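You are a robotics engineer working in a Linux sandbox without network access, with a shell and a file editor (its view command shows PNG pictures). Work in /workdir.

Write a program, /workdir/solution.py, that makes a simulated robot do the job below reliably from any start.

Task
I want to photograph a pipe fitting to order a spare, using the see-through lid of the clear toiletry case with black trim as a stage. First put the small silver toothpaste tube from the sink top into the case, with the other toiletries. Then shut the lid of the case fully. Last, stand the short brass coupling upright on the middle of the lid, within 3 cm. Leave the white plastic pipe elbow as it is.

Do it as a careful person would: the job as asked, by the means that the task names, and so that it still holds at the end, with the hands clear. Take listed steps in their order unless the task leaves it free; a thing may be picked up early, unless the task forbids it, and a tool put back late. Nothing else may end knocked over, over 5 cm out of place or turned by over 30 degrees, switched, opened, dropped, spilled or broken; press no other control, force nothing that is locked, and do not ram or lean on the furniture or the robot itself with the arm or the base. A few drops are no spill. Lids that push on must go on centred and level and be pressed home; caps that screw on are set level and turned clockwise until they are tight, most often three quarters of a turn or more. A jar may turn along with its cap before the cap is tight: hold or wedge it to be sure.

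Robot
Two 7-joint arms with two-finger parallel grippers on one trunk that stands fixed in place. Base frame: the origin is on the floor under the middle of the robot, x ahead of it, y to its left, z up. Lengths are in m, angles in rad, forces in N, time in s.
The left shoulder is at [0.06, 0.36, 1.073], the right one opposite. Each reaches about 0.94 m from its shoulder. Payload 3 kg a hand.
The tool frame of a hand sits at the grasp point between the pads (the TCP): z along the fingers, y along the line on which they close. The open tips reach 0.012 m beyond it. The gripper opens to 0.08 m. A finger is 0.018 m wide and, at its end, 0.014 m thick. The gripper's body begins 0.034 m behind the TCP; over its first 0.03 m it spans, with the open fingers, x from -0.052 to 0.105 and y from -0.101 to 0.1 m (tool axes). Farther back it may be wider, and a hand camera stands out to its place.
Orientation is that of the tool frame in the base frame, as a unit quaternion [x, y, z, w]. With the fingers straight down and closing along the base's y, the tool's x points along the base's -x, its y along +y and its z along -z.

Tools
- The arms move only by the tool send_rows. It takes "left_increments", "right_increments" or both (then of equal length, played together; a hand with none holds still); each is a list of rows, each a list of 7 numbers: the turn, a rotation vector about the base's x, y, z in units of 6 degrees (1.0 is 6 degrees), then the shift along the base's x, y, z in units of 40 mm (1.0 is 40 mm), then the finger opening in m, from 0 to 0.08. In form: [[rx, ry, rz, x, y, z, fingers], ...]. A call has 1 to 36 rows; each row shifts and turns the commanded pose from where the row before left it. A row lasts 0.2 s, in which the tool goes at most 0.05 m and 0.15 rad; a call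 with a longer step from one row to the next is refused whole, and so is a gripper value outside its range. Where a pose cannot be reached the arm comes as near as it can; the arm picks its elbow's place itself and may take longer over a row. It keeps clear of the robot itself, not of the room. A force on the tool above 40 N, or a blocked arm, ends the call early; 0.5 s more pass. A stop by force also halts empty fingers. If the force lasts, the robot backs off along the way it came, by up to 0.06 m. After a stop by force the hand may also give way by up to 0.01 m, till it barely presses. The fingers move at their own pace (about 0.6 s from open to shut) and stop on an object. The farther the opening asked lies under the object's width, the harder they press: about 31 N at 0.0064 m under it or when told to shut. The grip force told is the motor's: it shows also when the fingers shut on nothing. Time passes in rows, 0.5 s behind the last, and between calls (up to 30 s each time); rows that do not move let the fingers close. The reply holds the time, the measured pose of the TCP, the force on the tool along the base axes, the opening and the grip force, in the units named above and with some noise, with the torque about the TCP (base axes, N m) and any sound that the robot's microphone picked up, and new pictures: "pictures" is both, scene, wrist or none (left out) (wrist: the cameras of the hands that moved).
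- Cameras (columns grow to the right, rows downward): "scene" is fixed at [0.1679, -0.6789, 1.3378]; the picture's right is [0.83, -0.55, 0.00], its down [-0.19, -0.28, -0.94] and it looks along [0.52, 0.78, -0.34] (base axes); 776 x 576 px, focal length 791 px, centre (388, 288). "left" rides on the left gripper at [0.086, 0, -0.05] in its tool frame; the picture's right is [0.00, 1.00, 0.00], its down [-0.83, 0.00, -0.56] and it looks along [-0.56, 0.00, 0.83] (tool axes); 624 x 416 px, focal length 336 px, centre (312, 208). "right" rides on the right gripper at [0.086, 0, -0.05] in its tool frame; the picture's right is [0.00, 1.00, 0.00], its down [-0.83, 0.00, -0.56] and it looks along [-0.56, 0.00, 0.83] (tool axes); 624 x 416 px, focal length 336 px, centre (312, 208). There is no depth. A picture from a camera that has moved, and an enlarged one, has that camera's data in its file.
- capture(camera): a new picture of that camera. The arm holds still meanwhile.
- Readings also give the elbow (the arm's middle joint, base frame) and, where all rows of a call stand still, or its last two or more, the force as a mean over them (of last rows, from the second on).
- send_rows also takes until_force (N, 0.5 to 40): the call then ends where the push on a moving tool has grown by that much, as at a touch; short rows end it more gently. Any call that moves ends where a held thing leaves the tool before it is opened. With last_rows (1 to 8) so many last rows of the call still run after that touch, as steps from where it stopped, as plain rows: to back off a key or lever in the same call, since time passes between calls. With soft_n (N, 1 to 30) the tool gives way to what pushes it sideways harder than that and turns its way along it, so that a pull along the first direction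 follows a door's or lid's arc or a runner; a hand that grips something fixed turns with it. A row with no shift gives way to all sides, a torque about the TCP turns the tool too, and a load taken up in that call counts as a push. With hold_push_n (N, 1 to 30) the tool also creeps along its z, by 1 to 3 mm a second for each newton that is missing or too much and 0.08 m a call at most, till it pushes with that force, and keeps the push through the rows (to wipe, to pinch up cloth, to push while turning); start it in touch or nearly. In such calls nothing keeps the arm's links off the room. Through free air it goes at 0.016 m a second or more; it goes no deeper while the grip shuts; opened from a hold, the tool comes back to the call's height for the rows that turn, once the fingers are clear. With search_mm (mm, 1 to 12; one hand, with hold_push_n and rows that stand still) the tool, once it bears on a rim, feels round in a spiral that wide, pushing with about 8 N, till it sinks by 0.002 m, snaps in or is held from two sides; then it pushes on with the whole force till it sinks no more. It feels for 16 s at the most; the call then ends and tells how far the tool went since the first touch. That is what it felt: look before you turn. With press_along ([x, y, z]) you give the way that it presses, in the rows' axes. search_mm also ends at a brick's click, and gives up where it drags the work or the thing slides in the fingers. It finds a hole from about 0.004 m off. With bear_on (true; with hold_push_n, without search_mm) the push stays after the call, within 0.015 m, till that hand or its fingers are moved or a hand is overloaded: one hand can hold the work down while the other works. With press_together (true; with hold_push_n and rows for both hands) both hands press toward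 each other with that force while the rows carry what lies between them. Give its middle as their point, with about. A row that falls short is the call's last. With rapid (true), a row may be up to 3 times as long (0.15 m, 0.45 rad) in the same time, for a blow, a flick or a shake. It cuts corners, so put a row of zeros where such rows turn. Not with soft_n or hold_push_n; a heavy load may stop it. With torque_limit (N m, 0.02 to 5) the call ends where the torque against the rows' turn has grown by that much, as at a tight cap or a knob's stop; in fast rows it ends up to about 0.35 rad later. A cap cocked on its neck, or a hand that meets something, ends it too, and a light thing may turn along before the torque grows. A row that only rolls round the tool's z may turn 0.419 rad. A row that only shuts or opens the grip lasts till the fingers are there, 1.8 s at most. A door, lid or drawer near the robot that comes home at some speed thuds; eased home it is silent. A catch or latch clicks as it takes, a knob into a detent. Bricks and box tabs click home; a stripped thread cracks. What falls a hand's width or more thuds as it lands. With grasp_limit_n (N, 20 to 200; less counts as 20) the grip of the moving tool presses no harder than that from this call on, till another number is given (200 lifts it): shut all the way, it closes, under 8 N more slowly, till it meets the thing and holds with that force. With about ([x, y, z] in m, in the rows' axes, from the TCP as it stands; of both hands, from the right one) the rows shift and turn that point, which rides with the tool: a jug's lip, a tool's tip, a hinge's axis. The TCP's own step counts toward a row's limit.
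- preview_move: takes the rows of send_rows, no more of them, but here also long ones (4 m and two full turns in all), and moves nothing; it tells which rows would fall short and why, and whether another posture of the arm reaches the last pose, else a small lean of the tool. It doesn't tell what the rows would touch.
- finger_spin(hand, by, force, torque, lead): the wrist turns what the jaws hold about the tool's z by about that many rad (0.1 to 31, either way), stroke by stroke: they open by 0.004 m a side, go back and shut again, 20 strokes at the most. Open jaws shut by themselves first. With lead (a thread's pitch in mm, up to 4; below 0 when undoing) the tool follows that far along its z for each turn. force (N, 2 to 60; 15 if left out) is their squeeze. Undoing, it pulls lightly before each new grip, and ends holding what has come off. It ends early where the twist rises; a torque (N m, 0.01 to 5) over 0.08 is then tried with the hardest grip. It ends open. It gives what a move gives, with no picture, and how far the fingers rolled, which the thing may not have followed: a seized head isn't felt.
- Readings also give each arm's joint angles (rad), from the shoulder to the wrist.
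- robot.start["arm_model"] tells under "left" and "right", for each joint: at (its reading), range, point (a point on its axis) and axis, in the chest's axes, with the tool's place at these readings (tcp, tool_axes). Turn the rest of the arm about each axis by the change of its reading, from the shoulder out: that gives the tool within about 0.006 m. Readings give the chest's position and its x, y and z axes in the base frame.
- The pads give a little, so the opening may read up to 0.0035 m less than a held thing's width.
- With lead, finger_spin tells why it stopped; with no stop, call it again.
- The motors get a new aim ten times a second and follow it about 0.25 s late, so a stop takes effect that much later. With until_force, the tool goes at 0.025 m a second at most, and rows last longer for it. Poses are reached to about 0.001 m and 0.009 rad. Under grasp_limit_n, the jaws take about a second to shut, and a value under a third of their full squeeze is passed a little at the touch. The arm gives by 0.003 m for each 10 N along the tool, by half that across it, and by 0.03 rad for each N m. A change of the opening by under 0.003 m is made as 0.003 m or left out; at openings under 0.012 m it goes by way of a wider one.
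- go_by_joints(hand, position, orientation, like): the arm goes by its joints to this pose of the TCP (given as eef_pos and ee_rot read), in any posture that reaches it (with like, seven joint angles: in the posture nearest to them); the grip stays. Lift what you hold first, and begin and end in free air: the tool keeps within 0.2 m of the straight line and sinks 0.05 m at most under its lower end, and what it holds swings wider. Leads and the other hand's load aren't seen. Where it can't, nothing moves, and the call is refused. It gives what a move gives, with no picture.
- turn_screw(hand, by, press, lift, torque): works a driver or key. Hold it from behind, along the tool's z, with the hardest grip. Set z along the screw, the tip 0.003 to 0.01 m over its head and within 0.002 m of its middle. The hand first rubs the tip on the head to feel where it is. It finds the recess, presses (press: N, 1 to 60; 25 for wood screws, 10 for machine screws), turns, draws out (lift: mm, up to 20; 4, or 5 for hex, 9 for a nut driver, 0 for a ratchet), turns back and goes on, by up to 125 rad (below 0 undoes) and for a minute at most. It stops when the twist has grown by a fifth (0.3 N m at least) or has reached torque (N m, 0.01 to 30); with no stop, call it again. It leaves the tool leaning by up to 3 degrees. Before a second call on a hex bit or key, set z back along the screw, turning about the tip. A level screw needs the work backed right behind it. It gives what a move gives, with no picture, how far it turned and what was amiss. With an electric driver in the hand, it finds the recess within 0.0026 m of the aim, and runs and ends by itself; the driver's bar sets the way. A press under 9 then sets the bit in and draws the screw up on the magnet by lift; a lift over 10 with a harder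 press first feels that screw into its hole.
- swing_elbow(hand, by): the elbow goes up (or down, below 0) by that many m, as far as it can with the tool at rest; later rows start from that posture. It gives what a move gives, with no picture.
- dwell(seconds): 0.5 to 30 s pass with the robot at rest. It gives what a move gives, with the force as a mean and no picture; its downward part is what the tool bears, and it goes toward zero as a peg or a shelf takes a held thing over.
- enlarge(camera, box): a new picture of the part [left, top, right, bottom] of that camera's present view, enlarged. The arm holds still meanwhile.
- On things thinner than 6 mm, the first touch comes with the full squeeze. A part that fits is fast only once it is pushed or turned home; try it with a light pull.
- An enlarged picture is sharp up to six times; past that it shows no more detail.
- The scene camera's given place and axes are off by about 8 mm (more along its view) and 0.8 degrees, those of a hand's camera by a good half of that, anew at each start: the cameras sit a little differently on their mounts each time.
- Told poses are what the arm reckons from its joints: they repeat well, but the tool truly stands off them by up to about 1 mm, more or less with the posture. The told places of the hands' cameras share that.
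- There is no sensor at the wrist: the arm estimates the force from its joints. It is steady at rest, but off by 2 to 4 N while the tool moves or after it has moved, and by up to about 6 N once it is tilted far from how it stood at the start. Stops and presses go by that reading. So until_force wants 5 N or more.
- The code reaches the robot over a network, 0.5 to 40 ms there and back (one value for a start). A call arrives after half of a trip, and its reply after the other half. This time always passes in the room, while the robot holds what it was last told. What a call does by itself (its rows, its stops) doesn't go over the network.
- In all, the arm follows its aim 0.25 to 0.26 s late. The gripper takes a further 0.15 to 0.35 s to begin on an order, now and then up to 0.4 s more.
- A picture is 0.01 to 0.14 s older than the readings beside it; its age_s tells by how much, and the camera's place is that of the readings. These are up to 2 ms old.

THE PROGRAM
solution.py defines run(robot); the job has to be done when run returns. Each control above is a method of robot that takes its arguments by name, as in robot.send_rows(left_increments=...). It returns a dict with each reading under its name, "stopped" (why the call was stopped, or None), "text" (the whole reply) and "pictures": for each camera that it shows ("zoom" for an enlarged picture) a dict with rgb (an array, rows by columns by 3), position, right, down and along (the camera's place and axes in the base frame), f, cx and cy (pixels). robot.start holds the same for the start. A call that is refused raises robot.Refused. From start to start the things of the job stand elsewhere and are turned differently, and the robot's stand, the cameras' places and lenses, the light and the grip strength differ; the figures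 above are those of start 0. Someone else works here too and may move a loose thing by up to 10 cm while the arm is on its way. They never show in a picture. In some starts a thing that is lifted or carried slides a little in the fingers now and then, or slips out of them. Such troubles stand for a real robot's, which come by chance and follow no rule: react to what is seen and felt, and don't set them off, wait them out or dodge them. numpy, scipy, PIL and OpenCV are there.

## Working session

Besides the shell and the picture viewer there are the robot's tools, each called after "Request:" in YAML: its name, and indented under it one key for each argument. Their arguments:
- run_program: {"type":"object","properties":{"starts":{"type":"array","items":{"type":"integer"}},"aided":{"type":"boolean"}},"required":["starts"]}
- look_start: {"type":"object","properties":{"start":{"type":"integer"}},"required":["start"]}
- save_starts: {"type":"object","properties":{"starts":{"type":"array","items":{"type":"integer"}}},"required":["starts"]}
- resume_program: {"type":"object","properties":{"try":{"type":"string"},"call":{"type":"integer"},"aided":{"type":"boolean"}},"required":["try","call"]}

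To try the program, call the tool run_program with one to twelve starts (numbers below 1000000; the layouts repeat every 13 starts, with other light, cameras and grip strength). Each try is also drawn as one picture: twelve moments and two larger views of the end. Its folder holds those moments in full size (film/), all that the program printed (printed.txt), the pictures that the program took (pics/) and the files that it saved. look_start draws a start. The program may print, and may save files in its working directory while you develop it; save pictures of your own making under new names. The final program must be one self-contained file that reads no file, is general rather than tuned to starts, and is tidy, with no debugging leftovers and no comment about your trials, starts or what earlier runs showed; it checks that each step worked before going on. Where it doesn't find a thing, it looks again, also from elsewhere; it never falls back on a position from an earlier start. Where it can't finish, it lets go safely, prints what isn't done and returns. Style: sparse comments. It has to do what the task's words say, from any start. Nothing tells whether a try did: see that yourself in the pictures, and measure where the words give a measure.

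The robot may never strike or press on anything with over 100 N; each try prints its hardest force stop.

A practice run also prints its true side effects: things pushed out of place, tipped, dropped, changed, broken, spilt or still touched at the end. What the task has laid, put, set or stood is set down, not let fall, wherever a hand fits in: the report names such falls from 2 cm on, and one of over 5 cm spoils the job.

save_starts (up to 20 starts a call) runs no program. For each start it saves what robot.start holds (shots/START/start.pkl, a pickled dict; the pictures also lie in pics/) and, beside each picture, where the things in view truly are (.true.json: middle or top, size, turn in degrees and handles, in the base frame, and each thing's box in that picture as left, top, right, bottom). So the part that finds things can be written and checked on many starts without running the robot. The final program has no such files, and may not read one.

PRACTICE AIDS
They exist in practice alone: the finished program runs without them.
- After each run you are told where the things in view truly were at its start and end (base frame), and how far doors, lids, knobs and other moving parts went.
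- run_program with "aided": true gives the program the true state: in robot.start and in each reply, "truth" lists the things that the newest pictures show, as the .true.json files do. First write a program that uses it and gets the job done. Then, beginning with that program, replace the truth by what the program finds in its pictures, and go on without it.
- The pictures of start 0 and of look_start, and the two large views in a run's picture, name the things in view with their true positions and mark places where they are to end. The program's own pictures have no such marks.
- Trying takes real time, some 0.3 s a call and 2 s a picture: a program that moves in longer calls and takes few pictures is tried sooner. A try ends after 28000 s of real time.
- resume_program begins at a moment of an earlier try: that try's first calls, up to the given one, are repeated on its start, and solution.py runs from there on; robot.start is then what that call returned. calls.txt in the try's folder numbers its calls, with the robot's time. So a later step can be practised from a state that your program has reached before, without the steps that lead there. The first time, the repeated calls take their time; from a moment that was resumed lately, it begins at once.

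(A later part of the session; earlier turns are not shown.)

```bash
cd /workdir && wc -l dev/base.py dev/vis.py dev/things.py dev/job.py dev/hook.py && cat dev/base.py
```

```text
  184 dev/base.py
  251 dev/vis.py
  246 dev/things.py
  449 dev/job.py
   78 dev/hook.py
 1208 total
import copy

import numpy as np
import cv2
from scipy.ndimage import maximum_filter
from scipy.optimize import least_squares, minimize
from scipy.spatial import ConvexHull
from scipy.spatial.transform import Rotation as Rot

MM = 0.001
UP = np.array([0.0, 0.0, 1.0])
DOWN = np.diag([-1.0, 1.0, -1.0])
CAM_AT = np.array([0.086, 0.0, -0.051])
CAM_AXES = np.array([[0, 1, 0], [-0.8270, 0, -0.5622], [-0.5622, 0, 0.8270]]).T
OPEN = 0.046
rad = np.radians


def unit(v):
    v = np.asarray(v, float)
    return v / np.linalg.norm(v)


def turn(vector):
    return Rot.from_rotvec(vector).as_matrix()


def heading(v):
    return np.arctan2(v[1], v[0])


def level(angle):
    return np.array([np.cos(angle), np.sin(angle), 0.0])


def join(tilt, yaw):
    return turn(tilt) @ turn(UP * yaw) @ DOWN


def split(R):
    """Tool orientation as tilt vector and yaw, the yaw unwrapped into the wrist's range."""
    axis = np.cross(-UP, R[:, 2])
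    n = np.linalg.norm(axis)
    tilt = axis / n * np.arctan2(n, -R[2, 2]) if n > 1e-9 else np.zeros(3)
    yaw = heading((turn(-tilt) @ R @ DOWN)[:, 0])
    return tilt, (yaw + rad(100)) % (2 * np.pi) - rad(100)


def leaning(yaw, lean, roll=0.0):
    """Hand that faces along yaw with its camera behind, leaning back and rolled sideways."""
    return turn(UP * yaw) @ turn([roll, 0, 0]) @ turn([0, -lean, 0]) @ DOWN


def looking(camera, target, yaw):
    along = unit(target - camera)
    right = level(yaw + np.pi / 2)
    right = unit(right - along * (along @ right))
    R = Rot.from_matrix(np.array([right, np.cross(along, right), along]).T @ CAM_AXES.T).as_matrix()
    return camera - R @ CAM_AT, R


def steps_along(way, step, swing):
    poses = [way[0]]
    for (p, R), (p2, R2) in zip(way, way[1:]):
        (t, yaw), (t2, yaw2) = split(R), split(R2)
        n = max(np.linalg.norm(p2 - p) / step, np.hypot(np.linalg.norm(t2 - t), yaw2 - yaw) / swing, 1)
        poses += [(p + (p2 - p) * k, join(t + (t2 - t) * k, yaw + (yaw2 - yaw) * k))
                  for k in np.linspace(0, 1, int(np.ceil(n)) + 1)[1:]]
    return poses


class Arm:
    def __init__(self, robot, side):
        self.robot, self.side = robot, side
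        self.read(robot.start)
        self.grip, self.text = min(self.opening, 0.08), ''

    def read(self, reply):
        self.reply = reply
        self.p = np.array(reply[self.side + '_eef_pos'])
        self.R = Rot.from_quat(reply[self.side + '_ee_rot']).as_matrix()
        self.opening = reply[self.side + '_opening']
        self.force = np.array(reply[self.side + '_contact_force'])
        return reply

    def rows(self, way, step=0.035, swing=0.12):
        poses = steps_along([(self.p, self.R), *way], step, swing)
        return [[float(x) for x in (*Rot.from_matrix(R2 @ R.T).as_rotvec() / rad(6), *(p2 - p) / 0.04, self.grip)]
                for (p, R), (p2, R2) in zip(poses, poses[1:])]

    def send(self, rows, **options):
        self.text = ''
        for i in range(0, len(rows), 36):
            self.read(self.robot.send_rows(**{self.side + '_increments': rows[i:i + 36]}, **options))
            self.text += self.reply['text']
            if self.reply['stopped']:
                break
        return self.reply

    def follow(self, way, grip=None, step=0.035, swing=0.12, **options):
        """Goes through the poses; true if the last one was reached."""
        if grip is not None:
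            self.grip = grip
        self.send(self.rows(way, step, swing), **options)
        p, R = way[-1]
        return np.linalg.norm(self.p - p) < 4 * MM and Rot.from_matrix(self.R @ R.T).magnitude() < 0.04

    def reaches(self, way):
        preview = self.robot.preview_move(**{self.side + '_increments': self.rows(way, 0.1, 0.4)})
        return self.side + ' hand would fall short' not in preview

    def move(self, p, R=None, **options):
        return self.follow([(p, self.R if R is None else R)], **options)

    def fingers(self, grip, **options):
        self.grip = float(np.clip(grip, 0, 0.08))
        self.send([[0, 0, 0, 0, 0, 0, self.grip]], **options)
        return self.opening


def corners(xs, ys, zs):
    return [(x, y, z) for x in xs for y in ys for z in zs]


def hand_parts(opening):
    """Corner points of the hand's convex parts in the tool frame."""
    half = opening / 2 / MM
    body = [(18, 95, -34), (21, 101, -43), (29, 98, -90), (32, 85, -110)]
    finger = [(9, 0, 12), (9, 14.5, 12), (9, 0, -8), (10.5, 26.5, -22), (10.5, 26.5, -34), (10.5, 10, -34)]
    parts = [[c for x, y, z in body for c in corners((-x, x), (-y, y), (z,))],
             corners((-52, -28), (-16, 16), (-86, -48)),
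             [(x, y, z) for x, z in [(93, -48), (107, -69), (85, -85), (70, -64)] for y in (-14, 14)],
             corners((-45, 45), (-90, 90), (-230, -108))]
    parts += [[(sx * x, side * (half + y), z) for x, y, z in finger for sx in (1, -1)] for side in (1, -1)]
    return [np.array(part) * MM for part in parts]


class Solid:
    """The hand, with what it holds, as convex parts."""

    def __init__(self, opening, held=()):
        parts = hand_parts(opening) + list(held)
        self.points = np.vstack(parts)
        self.faces = [np.unique(ConvexHull(part).equations.round(6), axis=0) for part in parts]

    def gaps(self, p, R, cloud):
        local = (cloud - p) @ R
        return np.min([(local @ f[:, :3].T + f[:, 3]).max(1) for f in self.faces], axis=0)

    def placed(self, p, R):
        return p + self.points @ R.T


class Case:
    """Pose of the case. Its frame, in mm: origin mid-hinge, u to the back, v along the hinge, z up."""

    def __init__(self, hinge, yaw, angle):
        self.hinge, self.yaw, self.angle = np.array(hinge, float), yaw, angle
        self.axes = turn(UP * yaw)

    def at(self, *uvz):
        return self.hinge + np.stack(np.broadcast_arrays(*uvz), -1) * MM @ self.axes.T

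    def local(self, p):
        return (p - self.hinge) @ self.axes / MM

    def on_lid(self, out, v, height, angle=None):
        angle = self.angle if angle is None else angle
        c, s = np.cos(angle), np.sin(angle)
        return self.at(-out * c + height * s, v, out * s + height * c)

    def outside(self, points):
        u, v, z = np.moveaxis(self.local(points), -1, 0)
        return (abs(u + 33) > 42) | (abs(v) > 100) | (z < -100) | (z > 10)

    def cloud(self, trim=2):
        v, u, bar = np.linspace(-94, 94, 40), np.linspace(-68, 2, 15), np.linspace(-29, 29, 13)
        dome = np.interp(abs(v), [0, 35, 62, 78, 94], [24, 24, 22, 16, 0])
        pieces = [self.on_lid(a, v, h) for a in np.linspace(0, 72, 15) for h in (0, dome)]
        pieces += [self.on_lid(82 + 8 * np.cos(t), bar, -8 + 8 * np.sin(t)) for t in np.arange(8) * np.pi / 4]
        for z in np.linspace(-2, -95, 12):
            w = np.interp(-z, [0, 50], [0, 7]) + trim
            pieces += [self.at(-67.5 - w, v, z), self.at(1.5 + w, v, z), self.at(u, -95 - w, z), self.at(u, 95 + w, z)]
        return np.vstack(pieces)
```

```bash
cd /workdir && cat dev/job.py
```

```text
class Stuck(Exception):
    """The job can't be finished."""


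class Lost(Exception):
    """The thing is no longer in the hand, and not in its place."""


class Job:
    def __init__(self, robot):
        self.robot, self.arm = robot, Arm(robot, 'right')
        self.mount = np.zeros(6)
        self.case = self.counter = self.empty_case = None
        self.things, self.sightings = {}, {}
        self.held, self.origin, self.trail = None, None, []

    # Moving

    def hand(self, opening):
        return Solid(opening, [self.held.cloud() @ DOWN] if self.held else [])

    def obstacles(self, but=None):
        return np.vstack([self.case.cloud()] + [t.cloud() for kind, t in self.things.items() if kind is not but])

    def floor(self, points):
        """The counter's level, or a bowl round a thing that lies below it."""
        level = np.full(len(points), self.counter or 0.0)
        for thing in self.things.values():
            depth = (self.counter or 0) - thing.cloud()[:, 2].min()
            if depth > 0.01:
                away = np.linalg.norm(points[:, None, :2] - thing.cloud()[:, :2], axis=2).min(1)
                level = level - depth * np.maximum(1 - (away / 0.14) ** 3, 0)
        return level

    def gap(self, solid, poses, cloud):
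        """Least distance to the cloud, the counter, the window behind the case and the tap beside it."""
        least = 0.05
        for p, R in poses:
            points = solid.placed(p, R)
            near = cloud[((cloud > points.min(0) - least) & (cloud < points.max(0) + least)).all(1)]
            x, y, z = (points - self.case.hinge).T
            tap = np.max([np.interp(z, [-0.05, 0], [-0.07, -0.11]) - x, 0.13 - y, z - 0.14], axis=0)
            least = min(least, solid.gaps(p, R, near).min(initial=least), 0.08 - x.max(), tap.min(),
                        4 * (points[:, 2] - self.floor(points)).min())
        return least

    def travel(self, p, R, grip):
        """Goes straight to the pose, or over the top where something is in the way."""
        arm = self.arm
        here, way = (arm.p, arm.R), [(p, R)]
        if self.case:
            solid, cloud = self.hand(max(arm.opening, grip)), self.obstacles()
            enough = min(0.02, self.gap(solid, [here, (p, R)], cloud) - MM)
            for rise in (0, 0.04, 0.08, 0.14, 0.2):
                if self.gap(solid, steps_along([here, *way], 0.02, 0.15), cloud) > enough:
                    break
                top = max(arm.p[2], p[2]) + rise
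                way = [(np.r_[arm.p[:2], top], arm.R), (np.r_[p[:2], top], R), (p, R)]
        return arm.follow(way, grip=grip)

    # Looking

    def look(self):
        return View(self.robot.capture(camera='right')['pictures']['right'], self.mount, self.arm.opening)

    def look_at(self, target, offset, yaw):
        """A picture of the target with the camera at that offset from it, or drawn back if it's tight there."""
        for back in np.arange(0, 0.21, 0.025):
            pose = looking(target + offset + [-back, 0, 0.6 * back], target, yaw)
            if not self.case or self.gap(Solid(0.08), [pose], self.obstacles()) > 0.02:
                break
        self.travel(*pose, 0.08)
        return self.look()

    def look_twice(self, target, shots):
        shots = sorted(shots, key=lambda shot: abs(shot[1] - split(self.arm.R)[1]))
        return [self.look_at(target, np.array(offset), yaw) for offset, yaw in shots]

    def look_over(self, target, height):
        return self.look_twice(target, [(height * np.array([-0.25, 0, 1]), 0.0), (height * np.array([0, -0.4, 0.9]), 1.25)])

    def case_views(self):
        case = self.case
        return self.look_twice(case.at(-30, 0, 0), [(case.axes @ [-0.16, 0, 0.21], case.yaw),
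                                                    (case.axes @ [-0.09, -0.14, 0.2], case.yaw + 1)])

    def search_for_case(self):
        self.case = None
        for middle in ((0.56, 0.0), (0.58, 0.15), (0.58, -0.15)):
            views = self.look_over(np.r_[middle, 0.86], 0.44)
            if not self.mount.any():
                views.append(View(self.robot.start['pictures']['right'], self.mount, self.robot.start['right_opening']))
                self.mount = calibrate(views)
            for angle in (92, 0, 45):
                case = search_case(views, rad(angle))
                if case.match > 0.3:
                    self.case = case
                    return
        raise Stuck('the case was not found')

    def find_case(self):
        """Measures the case's pose and lid angle from close by, searching anew if it isn't where it was."""
        for attempt in range(3):
            if attempt or not self.case:
                self.search_for_case()
            views, old = self.case_views(), self.case
            guess = max((Case(old.hinge, old.yaw, angle) for angle in [old.angle, *rad(np.arange(0, 96, 4))]),
                        key=lambda c: trim_match(c, views, 6)[0].sum())
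            self.case = fit_case(guess, views, (8, 4, 2, 1.2))
            if self.case.match > 0.3:
                return views
        raise Stuck('the case could not be made out')

    def case_unmoved(self, view):
        match, seen = trim_match(self.case, [view], 5)
        return match.sum() > 0.1 * seen.sum()

    def settle(self, thing, views):
        """Takes a thing that is found at the counter's level as resting flat on it."""
        standing = thing.pitch == np.pi / 2
        if self.counter and (standing or abs(thing.pitch) < rad(12)) and abs(thing.bottom() - self.counter) < 0.006:
            thing = type(thing)([*thing.middle[:2], self.counter + thing.rest(), thing.yaw, thing.pitch * standing])
            thing = thing.fitted(views, [0, 1] if standing else [0, 1, 3], (2, 1))
        return thing

    def spot(self, kind, views, low, high):
        views = [view.past(self.case) for view in views]
        thing = kind.search(views, low, high, self.case.outside)
        return thing if thing and thing.match > 0.75 * kind.sure else None

    def find(self, kind, near=None, views=None):
        """Looks over the sink top from one place after another, and checks each find from close by."""
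        case = self.case
        self.things.pop(kind, None)
        front = case.at(-200, 0, -100)
        places = [front, front + [0, 0.2, -0.04], front + [-0.13, 0, 0], front + [0.06, 0.08, 0], front + [-0.08, 0.35, 0]]
        for place in [None] * bool(views) + [near] * (near is not None) + places:
            if place is not None:
                views = self.look_over(np.r_[place[:2], min(place[2], front[2])], 0.36)
            thing = self.spot(kind, views, case.hinge + [-0.5, -0.25, -0.25], case.hinge + [-0.02, 0.45, -0.04])
            if thing:
                views, room = self.look_over(thing.middle, 0.23), np.ptp(thing.shape[:, 0]) * 0.6
                thing = self.spot(kind, views, thing.middle - room, thing.middle + room)
            if thing and thing.match > kind.sure:
                self.sightings[kind] = [view.past(case) for view in views]
                self.things[kind] = self.settle(thing, self.sightings[kind])
                return True
        return False

    def need(self, kind, near=None, views=None):
        if not self.find(kind, near, views):
            raise Stuck(f'the {kind.name} was not found')

    def still_there(self, kind):
        """Checks in a new picture that the thing hasn't moved, and sharpens its pose."""
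        thing, view = self.things[kind], self.look()
        if self.case.local(thing.middle)[2] < 0:
            view = view.past(self.case)
        free = [0, 1] if thing.pitch == np.pi / 2 else [0, 1, 3]
        seen = thing.fitted([view], free, (2.5, 1))
        if seen.match < kind.sure or seen.distance(thing) > 0.007:
            return False
        self.sightings[kind] = self.sightings[kind][-2:] + [view]
        self.things[kind] = thing.fitted(self.sightings[kind], free, (2, 1))
        return True

    def caps_in_case(self, views):
        """How much each point inside the case looks like the tube's dark cap."""
        grid = np.meshgrid(np.arange(-58, -7, 4), np.arange(-84, 85, 4), np.arange(-84, -15, 6), indexing='ij')
        return blobs(views, navy, self.case.at(*grid), 0.012)

    def tube_is_in(self, views):
        return (self.caps_in_case(views) - maximum_filter(self.empty_case, 3)).max() > 0.3

    def coupling_on_lid(self, views):
        case, reach = self.case, np.array([0.06, 0.1, 0.012])
        middle = case.at(*STAGE)
        coupling = Coupling.search(views, middle - reach, middle + reach, case.outside)
        if coupling and coupling.match > Coupling.sure and coupling.middle[2] > case.hinge[2] + 0.01:
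            self.things[Coupling], self.sightings[Coupling] = coupling, views
            return coupling

    def survey(self):
        Arm(self.robot, 'left').move(np.array([0.4, 0.38, 1.32]))
        self.empty_case = self.caps_in_case(self.find_case())
        views = self.look_over(self.case.at(-230, 0, -100), 0.36)
        self.need(Coupling, views=views)
        self.need(Tube, views=views)
        self.counter = np.mean([thing.bottom() for thing in self.things.values()])
        for kind, thing in self.things.items():
            self.things[kind] = self.settle(thing, self.sightings[kind])

    # Picking up and carrying

    def best_grasp(self, kind, failed):
        """The cheapest of the thing's grasps that leaves the hand room and is within reach."""
        thing, solid, cloud = self.things[kind], Solid(OPEN), self.obstacles(kind)
        options = []
        for cost, offset, R, back in thing.grasps(self.case):
            if rad(-68) < split(R)[1] < rad(222):
                way = [(thing.middle + offset + back * height, R) for height in (0.1, 0.07, 0.04, 0.02, 0)]
                gap = self.gap(solid, way, cloud)
                if gap > 0.003:
                    cost += max(0.011 - gap, 0) / MM + sum(5 for other in failed if np.trace(other.T @ R) > 2.9)
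                    options.append((cost, way, (offset, R, back)))
        options.sort(key=lambda option: option[0])
        return next((grasp for _, way, grasp in options[:20] if self.arm.reaches([way[0], way[-1]])), None)

    def close_on(self, kind, offset, R, back, trusted):
        """Comes in along the given way, watching the thing, and grips it; says how that went."""
        arm = self.arm

        def over(height):
            return self.things[kind].middle + offset + back * height

        if not self.travel(over(0.1), R, OPEN):
            return 'missed'
        outcome = 'missed'
        for height in (0.04, 0.0):
            if not self.still_there(kind) and not trusted:
                outcome = 'moved'
                break
            if not arm.move(over(height), R, step=0.005, until_force=8):
                break
        else:
            if 0.018 < arm.fingers(0, grasp_limit_n=200) < 0.031:
                return 'held'
            arm.fingers(OPEN)
        arm.move(over(0.1), R, step=0.02)
        return outcome

    def pick(self, kind):
        arm, failed, trusted = self.arm, [], False
        for _ in range(6):
            thing, grasp = self.things[kind], self.best_grasp(kind, failed)
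            if grasp is None:
                self.make_room(kind)
            else:
                outcome = self.close_on(kind, *grasp, trusted)
                if outcome == 'held':
                    self.held, self.origin = self.things.pop(kind).in_hand(arm.p, arm.R), (arm.p, arm.R)
                    self.trail = []
                    return grasp[2]
                failed += [grasp[1]] * (outcome == 'missed')
            if thing.middle[2] < self.case.hinge[2] or not self.coupling_on_lid(self.find_case()):
                self.need(kind, thing.middle)
            trusted = self.things[kind].distance(thing) < 0.004
        raise Stuck(f'the {kind.name} could not be picked up')

    def make_room(self, kind):
        raise Stuck(f'there is no room to grip the {kind.name}')

    def carry(self, way, **options):
        arm = self.arm
        arrived = arm.follow(way, **options)
        if arm.opening < 0.012 or 'left the tool' in arm.text:
            self.held = None
            arm.move(arm.p + UP * 0.05)
            raise Lost
        return arrived

    def way_up(self, back, front):
        """A way for the held thing that stays low over the counter and rises in front of the case."""
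        arm, case = self.arm, self.case
        solid, cloud, R = self.hand(arm.opening), self.obstacles(), arm.R
        load = self.held.cloud() @ DOWN @ R.T
        depth = max(self.counter - arm.p[2] - load[:, 2].min(), 0)
        points = solid.placed(np.zeros(3), R)
        ahead = (points[points[:, 2] < 0.2] @ case.axes[:, 0]).max()
        ways = []
        for lift in np.array([0.01, 0.045, 0.1]) + depth + 0.03 * (depth > 0.01):
            for extra in (0.0, 0.03, 0.07):
                foot = case.at(-105 - (ahead + extra) / MM, -load.mean(0) @ case.axes[:, 1] / MM, 0)
                for out in (UP, back / back[2]):
                    way = [(arm.p + out * lift, R), (np.r_[foot[:2], arm.p[2] + lift], R),
                           (np.r_[foot[:2], front[0][2] - 0.02], R)]
                    gap = self.gap(solid, steps_along([*way, front], 0.015, 0.1), cloud)
                    if gap > 0.008:
                        return way
                    ways.append((gap, way))
        return max(ways, key=lambda way: way[0])[1]

    def has_slid(self, view, width):
        before, self.held = self.held, self.held.held_as(view.from_hand())
        return self.held.distance(before) > 0.006 or abs(self.arm.opening - width) > 0.0007

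    def lower(self, p, R):
        """Lowers the held thing toward the pose and a little beyond; true if it came to rest on something."""
        for _ in range(3):
            self.carry([(p - UP * 0.005, R)], step=0.003, until_force=5)
            if self.arm.p[2] < p[2] + 0.003:
                break
        return bool(self.arm.reply['stopped'])

    def let_go(self, opening, away):
        self.arm.fingers(opening)
        self.held = None
        self.arm.move(self.arm.p + away, step=0.015)

    def set_down(self):
        """Sets the held thing on the counter, or else back where it was taken."""
        arm, (origin, R) = self.arm, self.origin
        if self.trail:
            self.carry(self.trail[::-1], step=0.02)
        bottom = (self.held.cloud() @ DOWN @ R.T)[:, 2].min()
        if not self.lower(np.r_[arm.p[:2], self.counter - bottom], R):
            top = max(arm.p[2], origin[2]) + 0.02
            self.carry([(np.r_[arm.p[:2], top], R), (np.r_[origin[:2], top], R)], step=0.015)
            self.lower(origin, R)
        self.let_go(OPEN, -0.07 * R[:, 2])

    def bring(self, kind, fussy):
        """Picks the thing up and holds it over its place; gives the pose in which to let it go."""
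        arm = self.arm
        back = self.pick(kind)
        width = arm.opening
        lifted, foot, raised = self.way_up(back, self.held.placing(self.case)[0])
        fine = self.carry([lifted, foot], step=0.01) and not (self.has_slid(self.look(), width) and fussy)
        if fine:
            self.trail = [raised]
            fine = self.carry([raised, self.held.placing(self.case)[0]], step=0.025)
        if fine:
            view = self.look()
            self.has_slid(view, width)
            front, over, goal = self.held.placing(self.case)
            if self.case_unmoved(view):
                self.trail += [front, over]
                if self.carry([front, over], step=0.015):
                    return goal
        self.set_down()
        raise Lost

    # The three steps

    def pack_tube(self):
        arm = self.arm
        for attempt in range(6):
            try:
                p, R = self.bring(Tube, fussy=attempt < 2)
                self.carry([(p, R)], step=0.005, until_force=8)
                packed = np.linalg.norm(arm.p - p) < 0.012
                if packed:
                    self.let_go(arm.opening + 0.007, self.case.axes @ [-0.035, 0, 0.045])
                else:
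                    self.set_down()
            except Lost:
                packed = False
            near = arm.p
            if self.tube_is_in(self.find_case()):
                return
            if not self.find(Tube, near):
                if packed:
                    return
                raise Stuck('the tube was lost')
        raise Stuck('the tube could not be brought into the case')

    def swing_lid(self):
        """Pinches the handle and leads it round the hinge, so that the light case isn't tipped; true if it came along."""
        arm, case, end = self.arm, self.case, rad(38)

        def hand(angle, out):
            share = (rad(92) - angle) / (rad(92) - end)
            R = join(-case.axes[:, 1] * rad(22 + 26 * share), case.yaw + np.pi / 2)
            return case.on_lid(out, -5, 2 * share - 10, angle), R

        p, R = hand(case.angle, 88)
        if not (self.travel(p + case.on_lid(52, 0, -10) - case.hinge, R, 0.035) and self.case_unmoved(self.look())):
            return False
        swung = arm.move(p, R, step=0.005, until_force=8) and arm.fingers(0, grasp_limit_n=20) > 0.008
        if swung:
            # A slight pull away from the hinge is harmless; a push would shoot the case backward.
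            arc = [hand(a, 88 + 2 * (np.cos(a) - np.cos(case.angle))) for a in np.linspace(case.angle, end, 9)[1:]]
            swung = arm.follow(arc, step=0.005, swing=0.04)
        arm.fingers(0.03, grasp_limit_n=200)
        out = (arm.p - case.hinge) - case.axes[:, 1] * ((arm.p - case.hinge) @ case.axes[:, 1])
        arm.move(arm.p + unit(out) * 0.028, step=0.01)
        if swung:
            self.case = Case(case.hinge, case.yaw, end)
        return swung

    def press_lid(self):
        """Pushes the handle down with the shut fingertips till the catch clicks; true if it did."""
        arm, case = self.arm, self.case
        R = join(-case.axes[:, 1] * rad(20), case.yaw + np.pi / 2)
        behind = np.cross(case.axes[:, 1], -R[:, 2])

        def tips(angle, above=0.0):
            return case.on_lid(82, -5, -8, angle) - R[:, 2] * (0.02 + above) - behind * 0.004

        if not (self.travel(tips(case.angle, 0.015), R, 0.0) and self.case_unmoved(self.look())):
            return False
        arm.follow([(tips(a), R) for a in np.linspace(max(case.angle, rad(4)), rad(4), 6)], step=0.005, until_force=20)
        for depth in np.arange(0, 0.0151, 0.0015):
            if 'click' in arm.text or np.linalg.norm(arm.force) > 30:
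                break
            arm.move(tips(rad(2), -depth), R, step=0.002)
        heard = arm.text
        arm.move(arm.p - R[:, 2] * 0.045, R, step=0.015)
        self.case = Case(case.hinge, case.yaw, 0.0)
        return 'click' in heard + arm.text

    def shut_lid(self):
        for _ in range(5):
            clicked = (self.case.angle < rad(48) or self.swing_lid()) and self.press_lid()
            self.find_case()
            if self.case.angle < rad(2 if clicked else 1):
                return
        raise Stuck('the catch did not take')

    def stand_coupling(self):
        arm = self.arm
        for attempt in range(6):
            try:
                p, R = self.bring(Coupling, fussy=attempt < 2)
                self.lower(p, R)
                self.let_go(OPEN, -0.07 * R[:, 2])
            except Lost:
                pass
            near = arm.p
            coupling = self.coupling_on_lid(self.find_case())
            if not coupling:
                self.need(Coupling, near)
            elif coupling.standing() and np.linalg.norm((coupling.middle - self.case.at(*STAGE))[:2]) < 0.022:
                return
        raise Stuck('the coupling would not stand on the lid')

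    def stand_clear(self):
        try:
            if self.held:
                self.set_down()
        except Lost:
            pass
        self.arm.move(self.arm.p + [-0.05, 0, 0.08])


def run(robot):
    job = Job(robot)
    steps = [('put the tube into the case', job.pack_tube), ('shut the lid', job.shut_lid),
             ('stand the coupling on the lid', job.stand_coupling)]
    try:
        job.survey()
        while steps:
            steps[0][1]()
            steps.pop(0)
    except (Stuck, robot.Refused) as why:
        print(f"Not done: {', '.join(name for name, _ in steps)} ({why}).")
    job.stand_clear()
```

```bash
cd /workdir && cat dev/things.py; cat dev/hook.py; cat dev/mk.sh
```

```text
def log_colour(view):
    rgb = view.rgb.astype(np.float32)
    return np.log(rgb + 0.1 * np.percentile(rgb, 75))


def cool(view):
    return view.map(log_colour) @ np.float32([-1, -3, 4])


def steel(view):
    return view.map(cool) + 0.6 * view.map(dark)


def gloss(view):
    return view.map(cool) - view.map(dark)


def navy(view):
    return 0.5 * view.map(cool) + view.map(dark)


def brass(view):
    r, g, b = np.moveaxis(view.map(log_colour), -1, 0)
    return 2 * (g - b) - 2 * np.maximum(r - 1.6 * g + 0.6 * b, 0)


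def blobs(views, kind, points, radius):
    """How much each point stands out as a patch of that kind and size, in the views that show it."""
    total, weakest, count = 0, np.inf, 0
    for view in views:
        size = radius * view.f / np.maximum(view.depth(points), 0.05)
        pixels, response = view.pixels(points), np.zeros(points.shape[:-1], np.float32)
        scale = np.clip(np.round(2 * np.log2(0.45 * size)), 3, 8)
        for s in np.unique(scale):
            patch = view.map(kind, 2 ** (s / 2)) - view.map(kind, 2 ** (s / 2 + 1.5))
            response = np.where(scale == s, sample(patch, pixels), response)
        seen = view.sees(pixels) > 0.5
        total, count = total + response * seen, count + seen
        weakest = np.minimum(weakest, np.where(seen, response, np.inf))
    enough = count >= min(2, len(views))
    return np.where(enough, (total / np.maximum(count, 1) + np.minimum(weakest, 9)) / 2, -1)


def peaks(views, kind, radius, low, high, allowed, n):
    grid = np.stack(np.meshgrid(*[np.arange(a, b + 1e-6, 0.006) for a, b in zip(low[::-1], high[::-1])],
                                indexing='ij')[::-1], -1)
    response = np.where(allowed(grid), blobs(views, kind, grid, radius), -1)
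    top = (response == maximum_filter(response, 5)) & (response > 0)
    return grid[top][np.argsort(-response[top])[:n]]


def rounded_box(x0, x1, y, z, r):
    ball = normalised(np.array([c for c in corners(*[(-1, 0, 1)] * 3) if any(c)], float)) * r
    core = np.array(corners((x0 + r, x1 - r), (r - y, y - r), (r - z, z - r)))
    points = (core[:, None] + ball).reshape(-1, 3)
    return points[ConvexHull(points).vertices] * MM


def circle(x, radius):
    return np.array([(x, radius * np.cos(a), radius * np.sin(a)) for a in np.arange(20) * np.pi / 10]) * MM


STAGE = (-33.5, 0, 39.5)


class Thing:
    """A loose thing, posed by its middle and the yaw and pitch of its long axis."""
    match = 0.0

    def __init__(self, pose):
        self.pose = np.array(pose, float)
        self.middle, self.yaw, self.pitch = self.pose[:3], self.pose[3], self.pose[4]
        self.axes = turn([self.pitch * np.sin(self.yaw), -self.pitch * np.cos(self.yaw), 0]) @ turn(UP * self.yaw)
        self.axis = self.axes[:, 0]

    def bottom(self):
        return self.middle[2] - self.rest()

    def distance(self, other):
        return np.linalg.norm(self.cloud() - other.cloud(), axis=1).max()

    def in_hand(self, p, R):
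        """The thing in the frame of the hand that grips it: x away from the camera, y across the fingers."""
        (x, _, z), (along, _, up) = (self.middle - p) @ R @ DOWN, self.axis @ R @ DOWN
        return type(self)([x, 0, z, np.pi * (along < 0), np.arctan2(up, abs(along))])

    def hull(self, view, shape):
        return cv2.convexHull(view.pixels(self.middle + shape @ self.axes.T).astype(np.float32))[:, 0]

    def edge(self, view, shape, kind, width):
        """Points round the shape's outline, the contrast there for edges of that width in mm, and which are in view."""
        ring = self.hull(view, shape)
        ring = polyline(np.vstack([ring, ring[:1]]), 65)
        points, outward = (ring[1:] + ring[:-1]) / 2, normalised(np.diff(ring, axis=0)) @ [[0, -1], [1, 0]]
        width = view.widths.setdefault(width, np.clip(width * MM * view.f / view.depth(self.middle), 1, 14))
        return points, view.contrast(kind, points, outward, width), view.sees(points)

    def score(self, views, width):
        return sum(self.weights @ self.contrasts(view, width)[:, 0] for view in views)

    def fitted(self, views, free, widths=(5, 2.5, 1)):
        def posed(x):
            pose = self.pose.copy()
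            pose[free] = x
            return type(self)(pose)

        for view in views:
            view.widths.clear()
        steps = np.array([MM, MM, MM, self.turn_step, self.turn_step])[free]
        thing = posed(climb(lambda x, width: posed(x).score(views, width), self.pose[free], steps, widths)[0])
        match, seen = sum(thing.contrasts(view, 1.5) for view in views).T
        thing.match = (match / np.maximum(seen, 0.6))[:2].min()
        return thing


class Tube(Thing):
    cap, body = rounded_box(47.5, 72, 10.3, 10.3, 4), rounded_box(-72, 46, 12, 11, 6)
    shape = np.vstack([cap, body])
    face = np.array(corners((-67, 41.5), (-8, 8), (10.3,))) * MM
    weights, turn_step, sure = np.array([0.5, 0.25, 0.25]), 0.02, 0.24
    name = 'toothpaste tube'

    def cloud(self):
        return self.middle + np.array(corners(np.linspace(-72.5, 72.5, 20), (-13, 13), (-11, 11))) * MM @ self.axes.T

    def rest(self):
        return 0.011

    def contrasts(self, view, width):
        _, whole, whole_seen = self.edge(view, self.shape, steel, width)
        _, face, face_seen = self.edge(view, self.face, gloss, width)
        points, cap, cap_seen = self.edge(view, self.cap, navy, width)
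        if (view.eye - self.middle) @ self.axis < 0.03:
            body = self.hull(view, self.body)
            cap_seen = cap_seen * [cv2.pointPolygonTest(body, tuple(p), False) < 0 for p in points]
        return np.array([[(c * seen).mean(), seen.mean()]
                         for c, seen in ((whole, whole_seen), (cap, cap_seen), (face, face_seen))])

    @classmethod
    def search(cls, views, low, high, allowed):
        """Tries a body in every direction from each likely cap, then fits the best few."""
        caps = peaks(views, navy, 0.012, low, high, allowed, 25)
        if not len(caps):
            return None
        angles = np.array([(yaw, pitch) for yaw in rad(np.arange(-180, 180, 5)) for pitch in rad([0, -14, 14, -28, 28])])
        axes = np.array([level(yaw) * np.cos(pitch) + UP * np.sin(pitch) for yaw, pitch in angles])
        bodies = caps[:, None, None] - axes[:, None] * np.linspace(0.025, 0.125, 6)[:, None]
        tubes = []
        for kind in (steel, gloss):
            body = np.clip(blobs(views, kind, bodies, 0.013), -0.2, 0.3).mean(-1) - ~allowed(bodies).all(-1)
            for tilt_cost in (0, 9):
                best = (body - tilt_cost * abs(angles[:, 1])).argmax(1)
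                tubes += [cls([*(cap - axes[k] * 0.06), *angles[k]]) for cap, k in zip(caps, best)]
        tubes = sorted({tuple(t.pose): t for t in tubes}.values(), key=lambda t: -t.score(views, 5))
        tubes = [tube.fitted(views, [0, 1, 2, 3, 4]) for tube in tubes[:4]]
        return max(tubes, key=lambda t: t.match + t.score(views, 1.5) / len(views))

    def grasps(self, case):
        """Grips on either end, with the rest of the tube pointing away from the hand's camera."""
        options = []
        for far, reach in ((1, 0.055), (-1, 0.06)):
            for lean in (15, 8, 0, 24):
                for roll in (0, 7, -7, 14, -14):
                    R = leaning(heading(far * self.axis), rad(lean) + far * self.pitch, rad(roll))
                    offset = -far * reach * self.axis + self.axes[:, 2] * (5.5 + 0.62 * abs(roll)) * MM
                    cost = 0.1 * abs(lean - 15) + 0.3 * abs(roll) + (far < 0) + 0.5 * abs(split(R)[1] - 1.3)
                    options.append((cost, offset, R, UP))
        return options

    def placing(self, case):
        """For the tube in the hand's frame: poses in front of, over and in the case, slanted to clear lid and rim."""
        on_cap = self.axis[0] < 0
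        middle, angles = ((-32, 2, 0), (88, 20, -42)) if on_cap else ((-31, 4, 2), (88, 24, -46))
        slant = case.axes @ Rot.from_euler('ZYX', angles, degrees=True).as_matrix()
        R = slant @ leaning(0, self.pitch if on_cap else -self.pitch)
        p = case.at(*middle) - R @ DOWN @ self.middle
        return [(p + case.axes @ shift * MM, R) for shift in ((-70, 0, 60), (-30, 0, 60), (0, 0, 0))]

    def held_as(self, view):
        """The held tube shows too little of itself to be measured."""
        return self


class Coupling(Thing):
    shape = np.vstack([circle(-17, 11), circle(17, 11)])
    bore = circle(17, 7.8)
    weights, turn_step, sure = np.array([0.6, 0.0, 0.4]), 0.06, 0.4
    name = 'brass coupling'

    def cloud(self):
        return self.middle + np.vstack([circle(x, 11.5) for x in (-17, 0, 17)]) @ self.axes.T

    def rest(self):
        return 0.017 if self.standing() else 0.0113

    def standing(self):
        return abs(self.axis[2]) > 0.9

    def contrasts(self, view, width):
        facing = unit(view.eye - self.middle) @ self.axis
        _, whole, whole_seen = self.edge(view, self.shape, brass, width)
        _, bore, bore_seen = self.edge(view, self.bore * np.sign(facing), dark, min(width, 1.5))
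        bore_seen = bore_seen * np.clip(3 * abs(facing) - 0.5, 0, 1)
        return np.array([[(c * seen).mean(), seen.mean()]
                         for c, seen in ((whole, whole_seen), (whole, whole_seen), (bore, bore_seen))])

    @classmethod
    def search(cls, views, low, high, allowed):
        """Fits the likeliest brass patches, both standing and lying."""
        spots = [cls([*spot, 0, np.pi / 2]) for spot in peaks(views, brass, 0.013, low, high, allowed, 12)]
        found = []
        for spot in sorted(spots, key=lambda c: -c.score(views, 5))[:3]:
            lying = max((cls([*spot.middle, yaw, 0]) for yaw in rad(np.arange(0, 180, 15))),
                        key=lambda c: c.score(views, 2.5))
            found += [spot.fitted(views, [0, 1, 2]), lying.fitted(views, [0, 1, 2, 3])]
        return max(found, key=lambda c: c.match + c.score(views, 1.5) / len(views), default=None)

    def grasps(self, case):
        """Leaning grips, so that the hand can lean toward the robot when the coupling is upright."""
        if self.standing():
            yaws, leans = case.yaw + rad(np.arange(-180, 180, 15)), (20, 30, -20, -30, -45, -55)
        else:
            yaws, leans = (self.yaw, self.yaw + np.pi), (-38, -46, -30, 28, -22, 20, -14, 14)
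        options = []
        for yaw in yaws:
            for rank, lean in enumerate(leans):
                R = leaning(yaw, rad(lean))
                away = unit(R[:, 2] * [1, 1, 0]) @ case.axes[:, 0]
                height = 0.0215 - self.rest() if self.standing() else 0.0065
                options.append((2 * (1 - away) + 0.6 * rank, UP * height, R, -R[:, 2]))
        return options

    def placing(self, case):
        """For the coupling in the hand's frame: poses in front of, over and on the middle of the lid."""
        lean = np.arctan(self.axis[0] / self.axis[2])
        R = leaning(case.yaw + np.pi * (lean < 0), lean)
        p = case.at(*STAGE) - R @ DOWN @ self.middle
        return [(p + case.axes @ shift * MM, R) for shift in ((-85, 0, 15), (0, 0, 10), (0, 0, 0))]

    def held_as(self, view):
        """For the coupling in the hand's frame: where it shows between the fingers."""
        slid = [Coupling(self.pose + [x * MM, 0, z * MM, 0, 0]) for x in range(-15, 16, 3) for z in range(-24, 7, 3)]
        seen = max(slid, key=lambda c: c.score([view], 2)).fitted([view], [0, 2], (2, 1))
        return seen if seen.match > self.sure else self


import pickle, sys, time, traceback
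np.set_printoptions(suppress=True)
_LOG, _DATA, _TRUE, _SEEN = [], [], {}, {}
_NAMES = ['travel toothpaste', 'brass coupling', 'clear toiletry case', 'clear toiletry case lid']
def _where():
    f = sys._getframe(2); names = []
    while f:
        if f.f_code.co_name in Job.__dict__ and f.f_code.co_name not in ('look', 'travel', 'look_at', 'look_twice', 'carry'): names.append(f.f_code.co_name)
        f = f.f_back
    return '<'.join(names[:2])
def _truth(r):
    out = []
    for t in r.get('truth', []):
        _TRUE[t['name']] = t
        if t['name'] in _NAMES:
            d = [t[k] for k in ('centre', 'yaw', 'tilt', 'now', 'pivot') if k in t and not (k == 'centre' and 'pivot' in t)]
            if _SEEN.get(t['name']) != d: out.append(t['name'].split()[-1] + ' ' + ' '.join(map(str, d)))
            _SEEN[t['name']] = d
    return ' | '.join(out)
_send = Arm.send
def _s(self, rows, **kw):
    r = _send(self, rows, **kw)
    extra = [x[:100] for x in self.text.split('\n') if x and not x.startswith(('left', 'right', 'chest', 'clock'))]
    t, y = split(self.R); hand = ''
    if _J and _J[0].held is not None and _TRUE:
        tt = _truth(r); n = _NAMES[isinstance(_J[0].held, Coupling)]
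        A = self.R @ DOWN @ _J[0].held.axes; k = 0 if n == _NAMES[1] else 2
        hand = 'INHAND %s exp %.0f %.0f' % (((DOWN @ self.R.T @ (np.array(_TRUE[n]['centre']) - self.p) - _J[0].held.middle) * 1000).round(), np.degrees(heading(A[:, 0])), np.degrees(np.arccos(np.clip(A[2, k], -1, 1)))) + ' ' + tt
    else: hand = _truth(r)
    _LOG.append('%5.1f %-24s %s t%.0f y%.0f F%s op %s %s %s' % (r['clock'], _where(), self.p.round(4), np.degrees(np.linalg.norm(t)), np.degrees(y), self.force.round(), self.opening, hand, ' '.join(extra)))
    return r
Arm.send = _s
def _look(self):
    r = self.robot.capture(camera='right'); tt = _truth(r)
    _DATA.append((_where(), r['pictures']['right'], self.arm.p, self.arm.R, self.arm.opening, list(_TRUE.values())))
    _LOG.append('      pic %d %s' % (len(_DATA) - 1, tt))
    return View(r['pictures']['right'], self.mount, self.arm.opening)
Job.look = _look
def _state(j):
    out = []
    if j.case:
        c = j.case; s = 'case %s %.1f %.1f m%.2f' % (c.hinge.round(4), np.degrees(c.yaw), np.degrees(c.angle), getattr(c, 'match', 0))
        l = _TRUE.get(_NAMES[3])
        if l: s += ' ERR %s %.1f' % (((c.hinge - l['pivot']) * 1000).round(1), np.degrees(c.angle) - l['now'])
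        out.append(s)
    for k, t in j.things.items():
        s = '%s %s %s m%.2f' % (k.__name__, t.middle.round(4), np.degrees(t.pose[3:]).round(), t.match)
        l = _TRUE.get(_NAMES[k is Coupling])
        if l: s += ' ERR %s' % ((t.middle - l['centre']) * 1000).round(1)
        out.append(s)
    if j.held: out.append('held %s m%.2f' % ((j.held.middle * 1000).round(1), j.held.match))
    return '; '.join(out)
def _wrap(name):
    f = getattr(Job, name)
    def g(self, *a, **k):
        r = f(self, *a, **k); new = [x for x in _state(self).split('; ') if _SEEN.get(x[:4]) != x]
        for x in new: _SEEN[x[:4]] = x
        _LOG.append('      %s -> %s: %s' % (name, r if isinstance(r, (bool, np.bool_, float, str)) else '', '; '.join(new))); return r
    setattr(Job, name, g)
for _n in ('find_case', 'find', 'still_there', 'survey', 'tube_is_in', 'coupling_on_lid', 'has_slid', 'case_unmoved', 'close_on'):
    if hasattr(Job, _n): _wrap(_n)
_reaches = Arm.reaches
def _r(self, way):
    ok = _reaches(self, way)
    if not ok: _LOG.append('      unreachable %s' % way[-1][0].round(3))
    return ok
Arm.reaches = _r
_J = []
_init = Job.__init__
def _i(self, robot): _init(self, robot); _J.append(self); _LOG.append(_truth(robot.start))
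Job.__init__ = _i
_run = run
def run(robot):
    try: _run(robot)
    finally:
        pickle.dump(_DATA, open('data.pkl', 'wb')); pickle.dump(_J[0].mount, open('mount.pkl', 'wb')); open('log.txt', 'w').write('\n'.join(_LOG) + '\n')
cd /workdir; cat dev/base.py dev/vis.py dev/things.py dev/job.py > solution.py
[ "$1" = final ] || cat dev/hook.py >> solution.py
python3 -c "import solution"; rm -rf __pycache__
```

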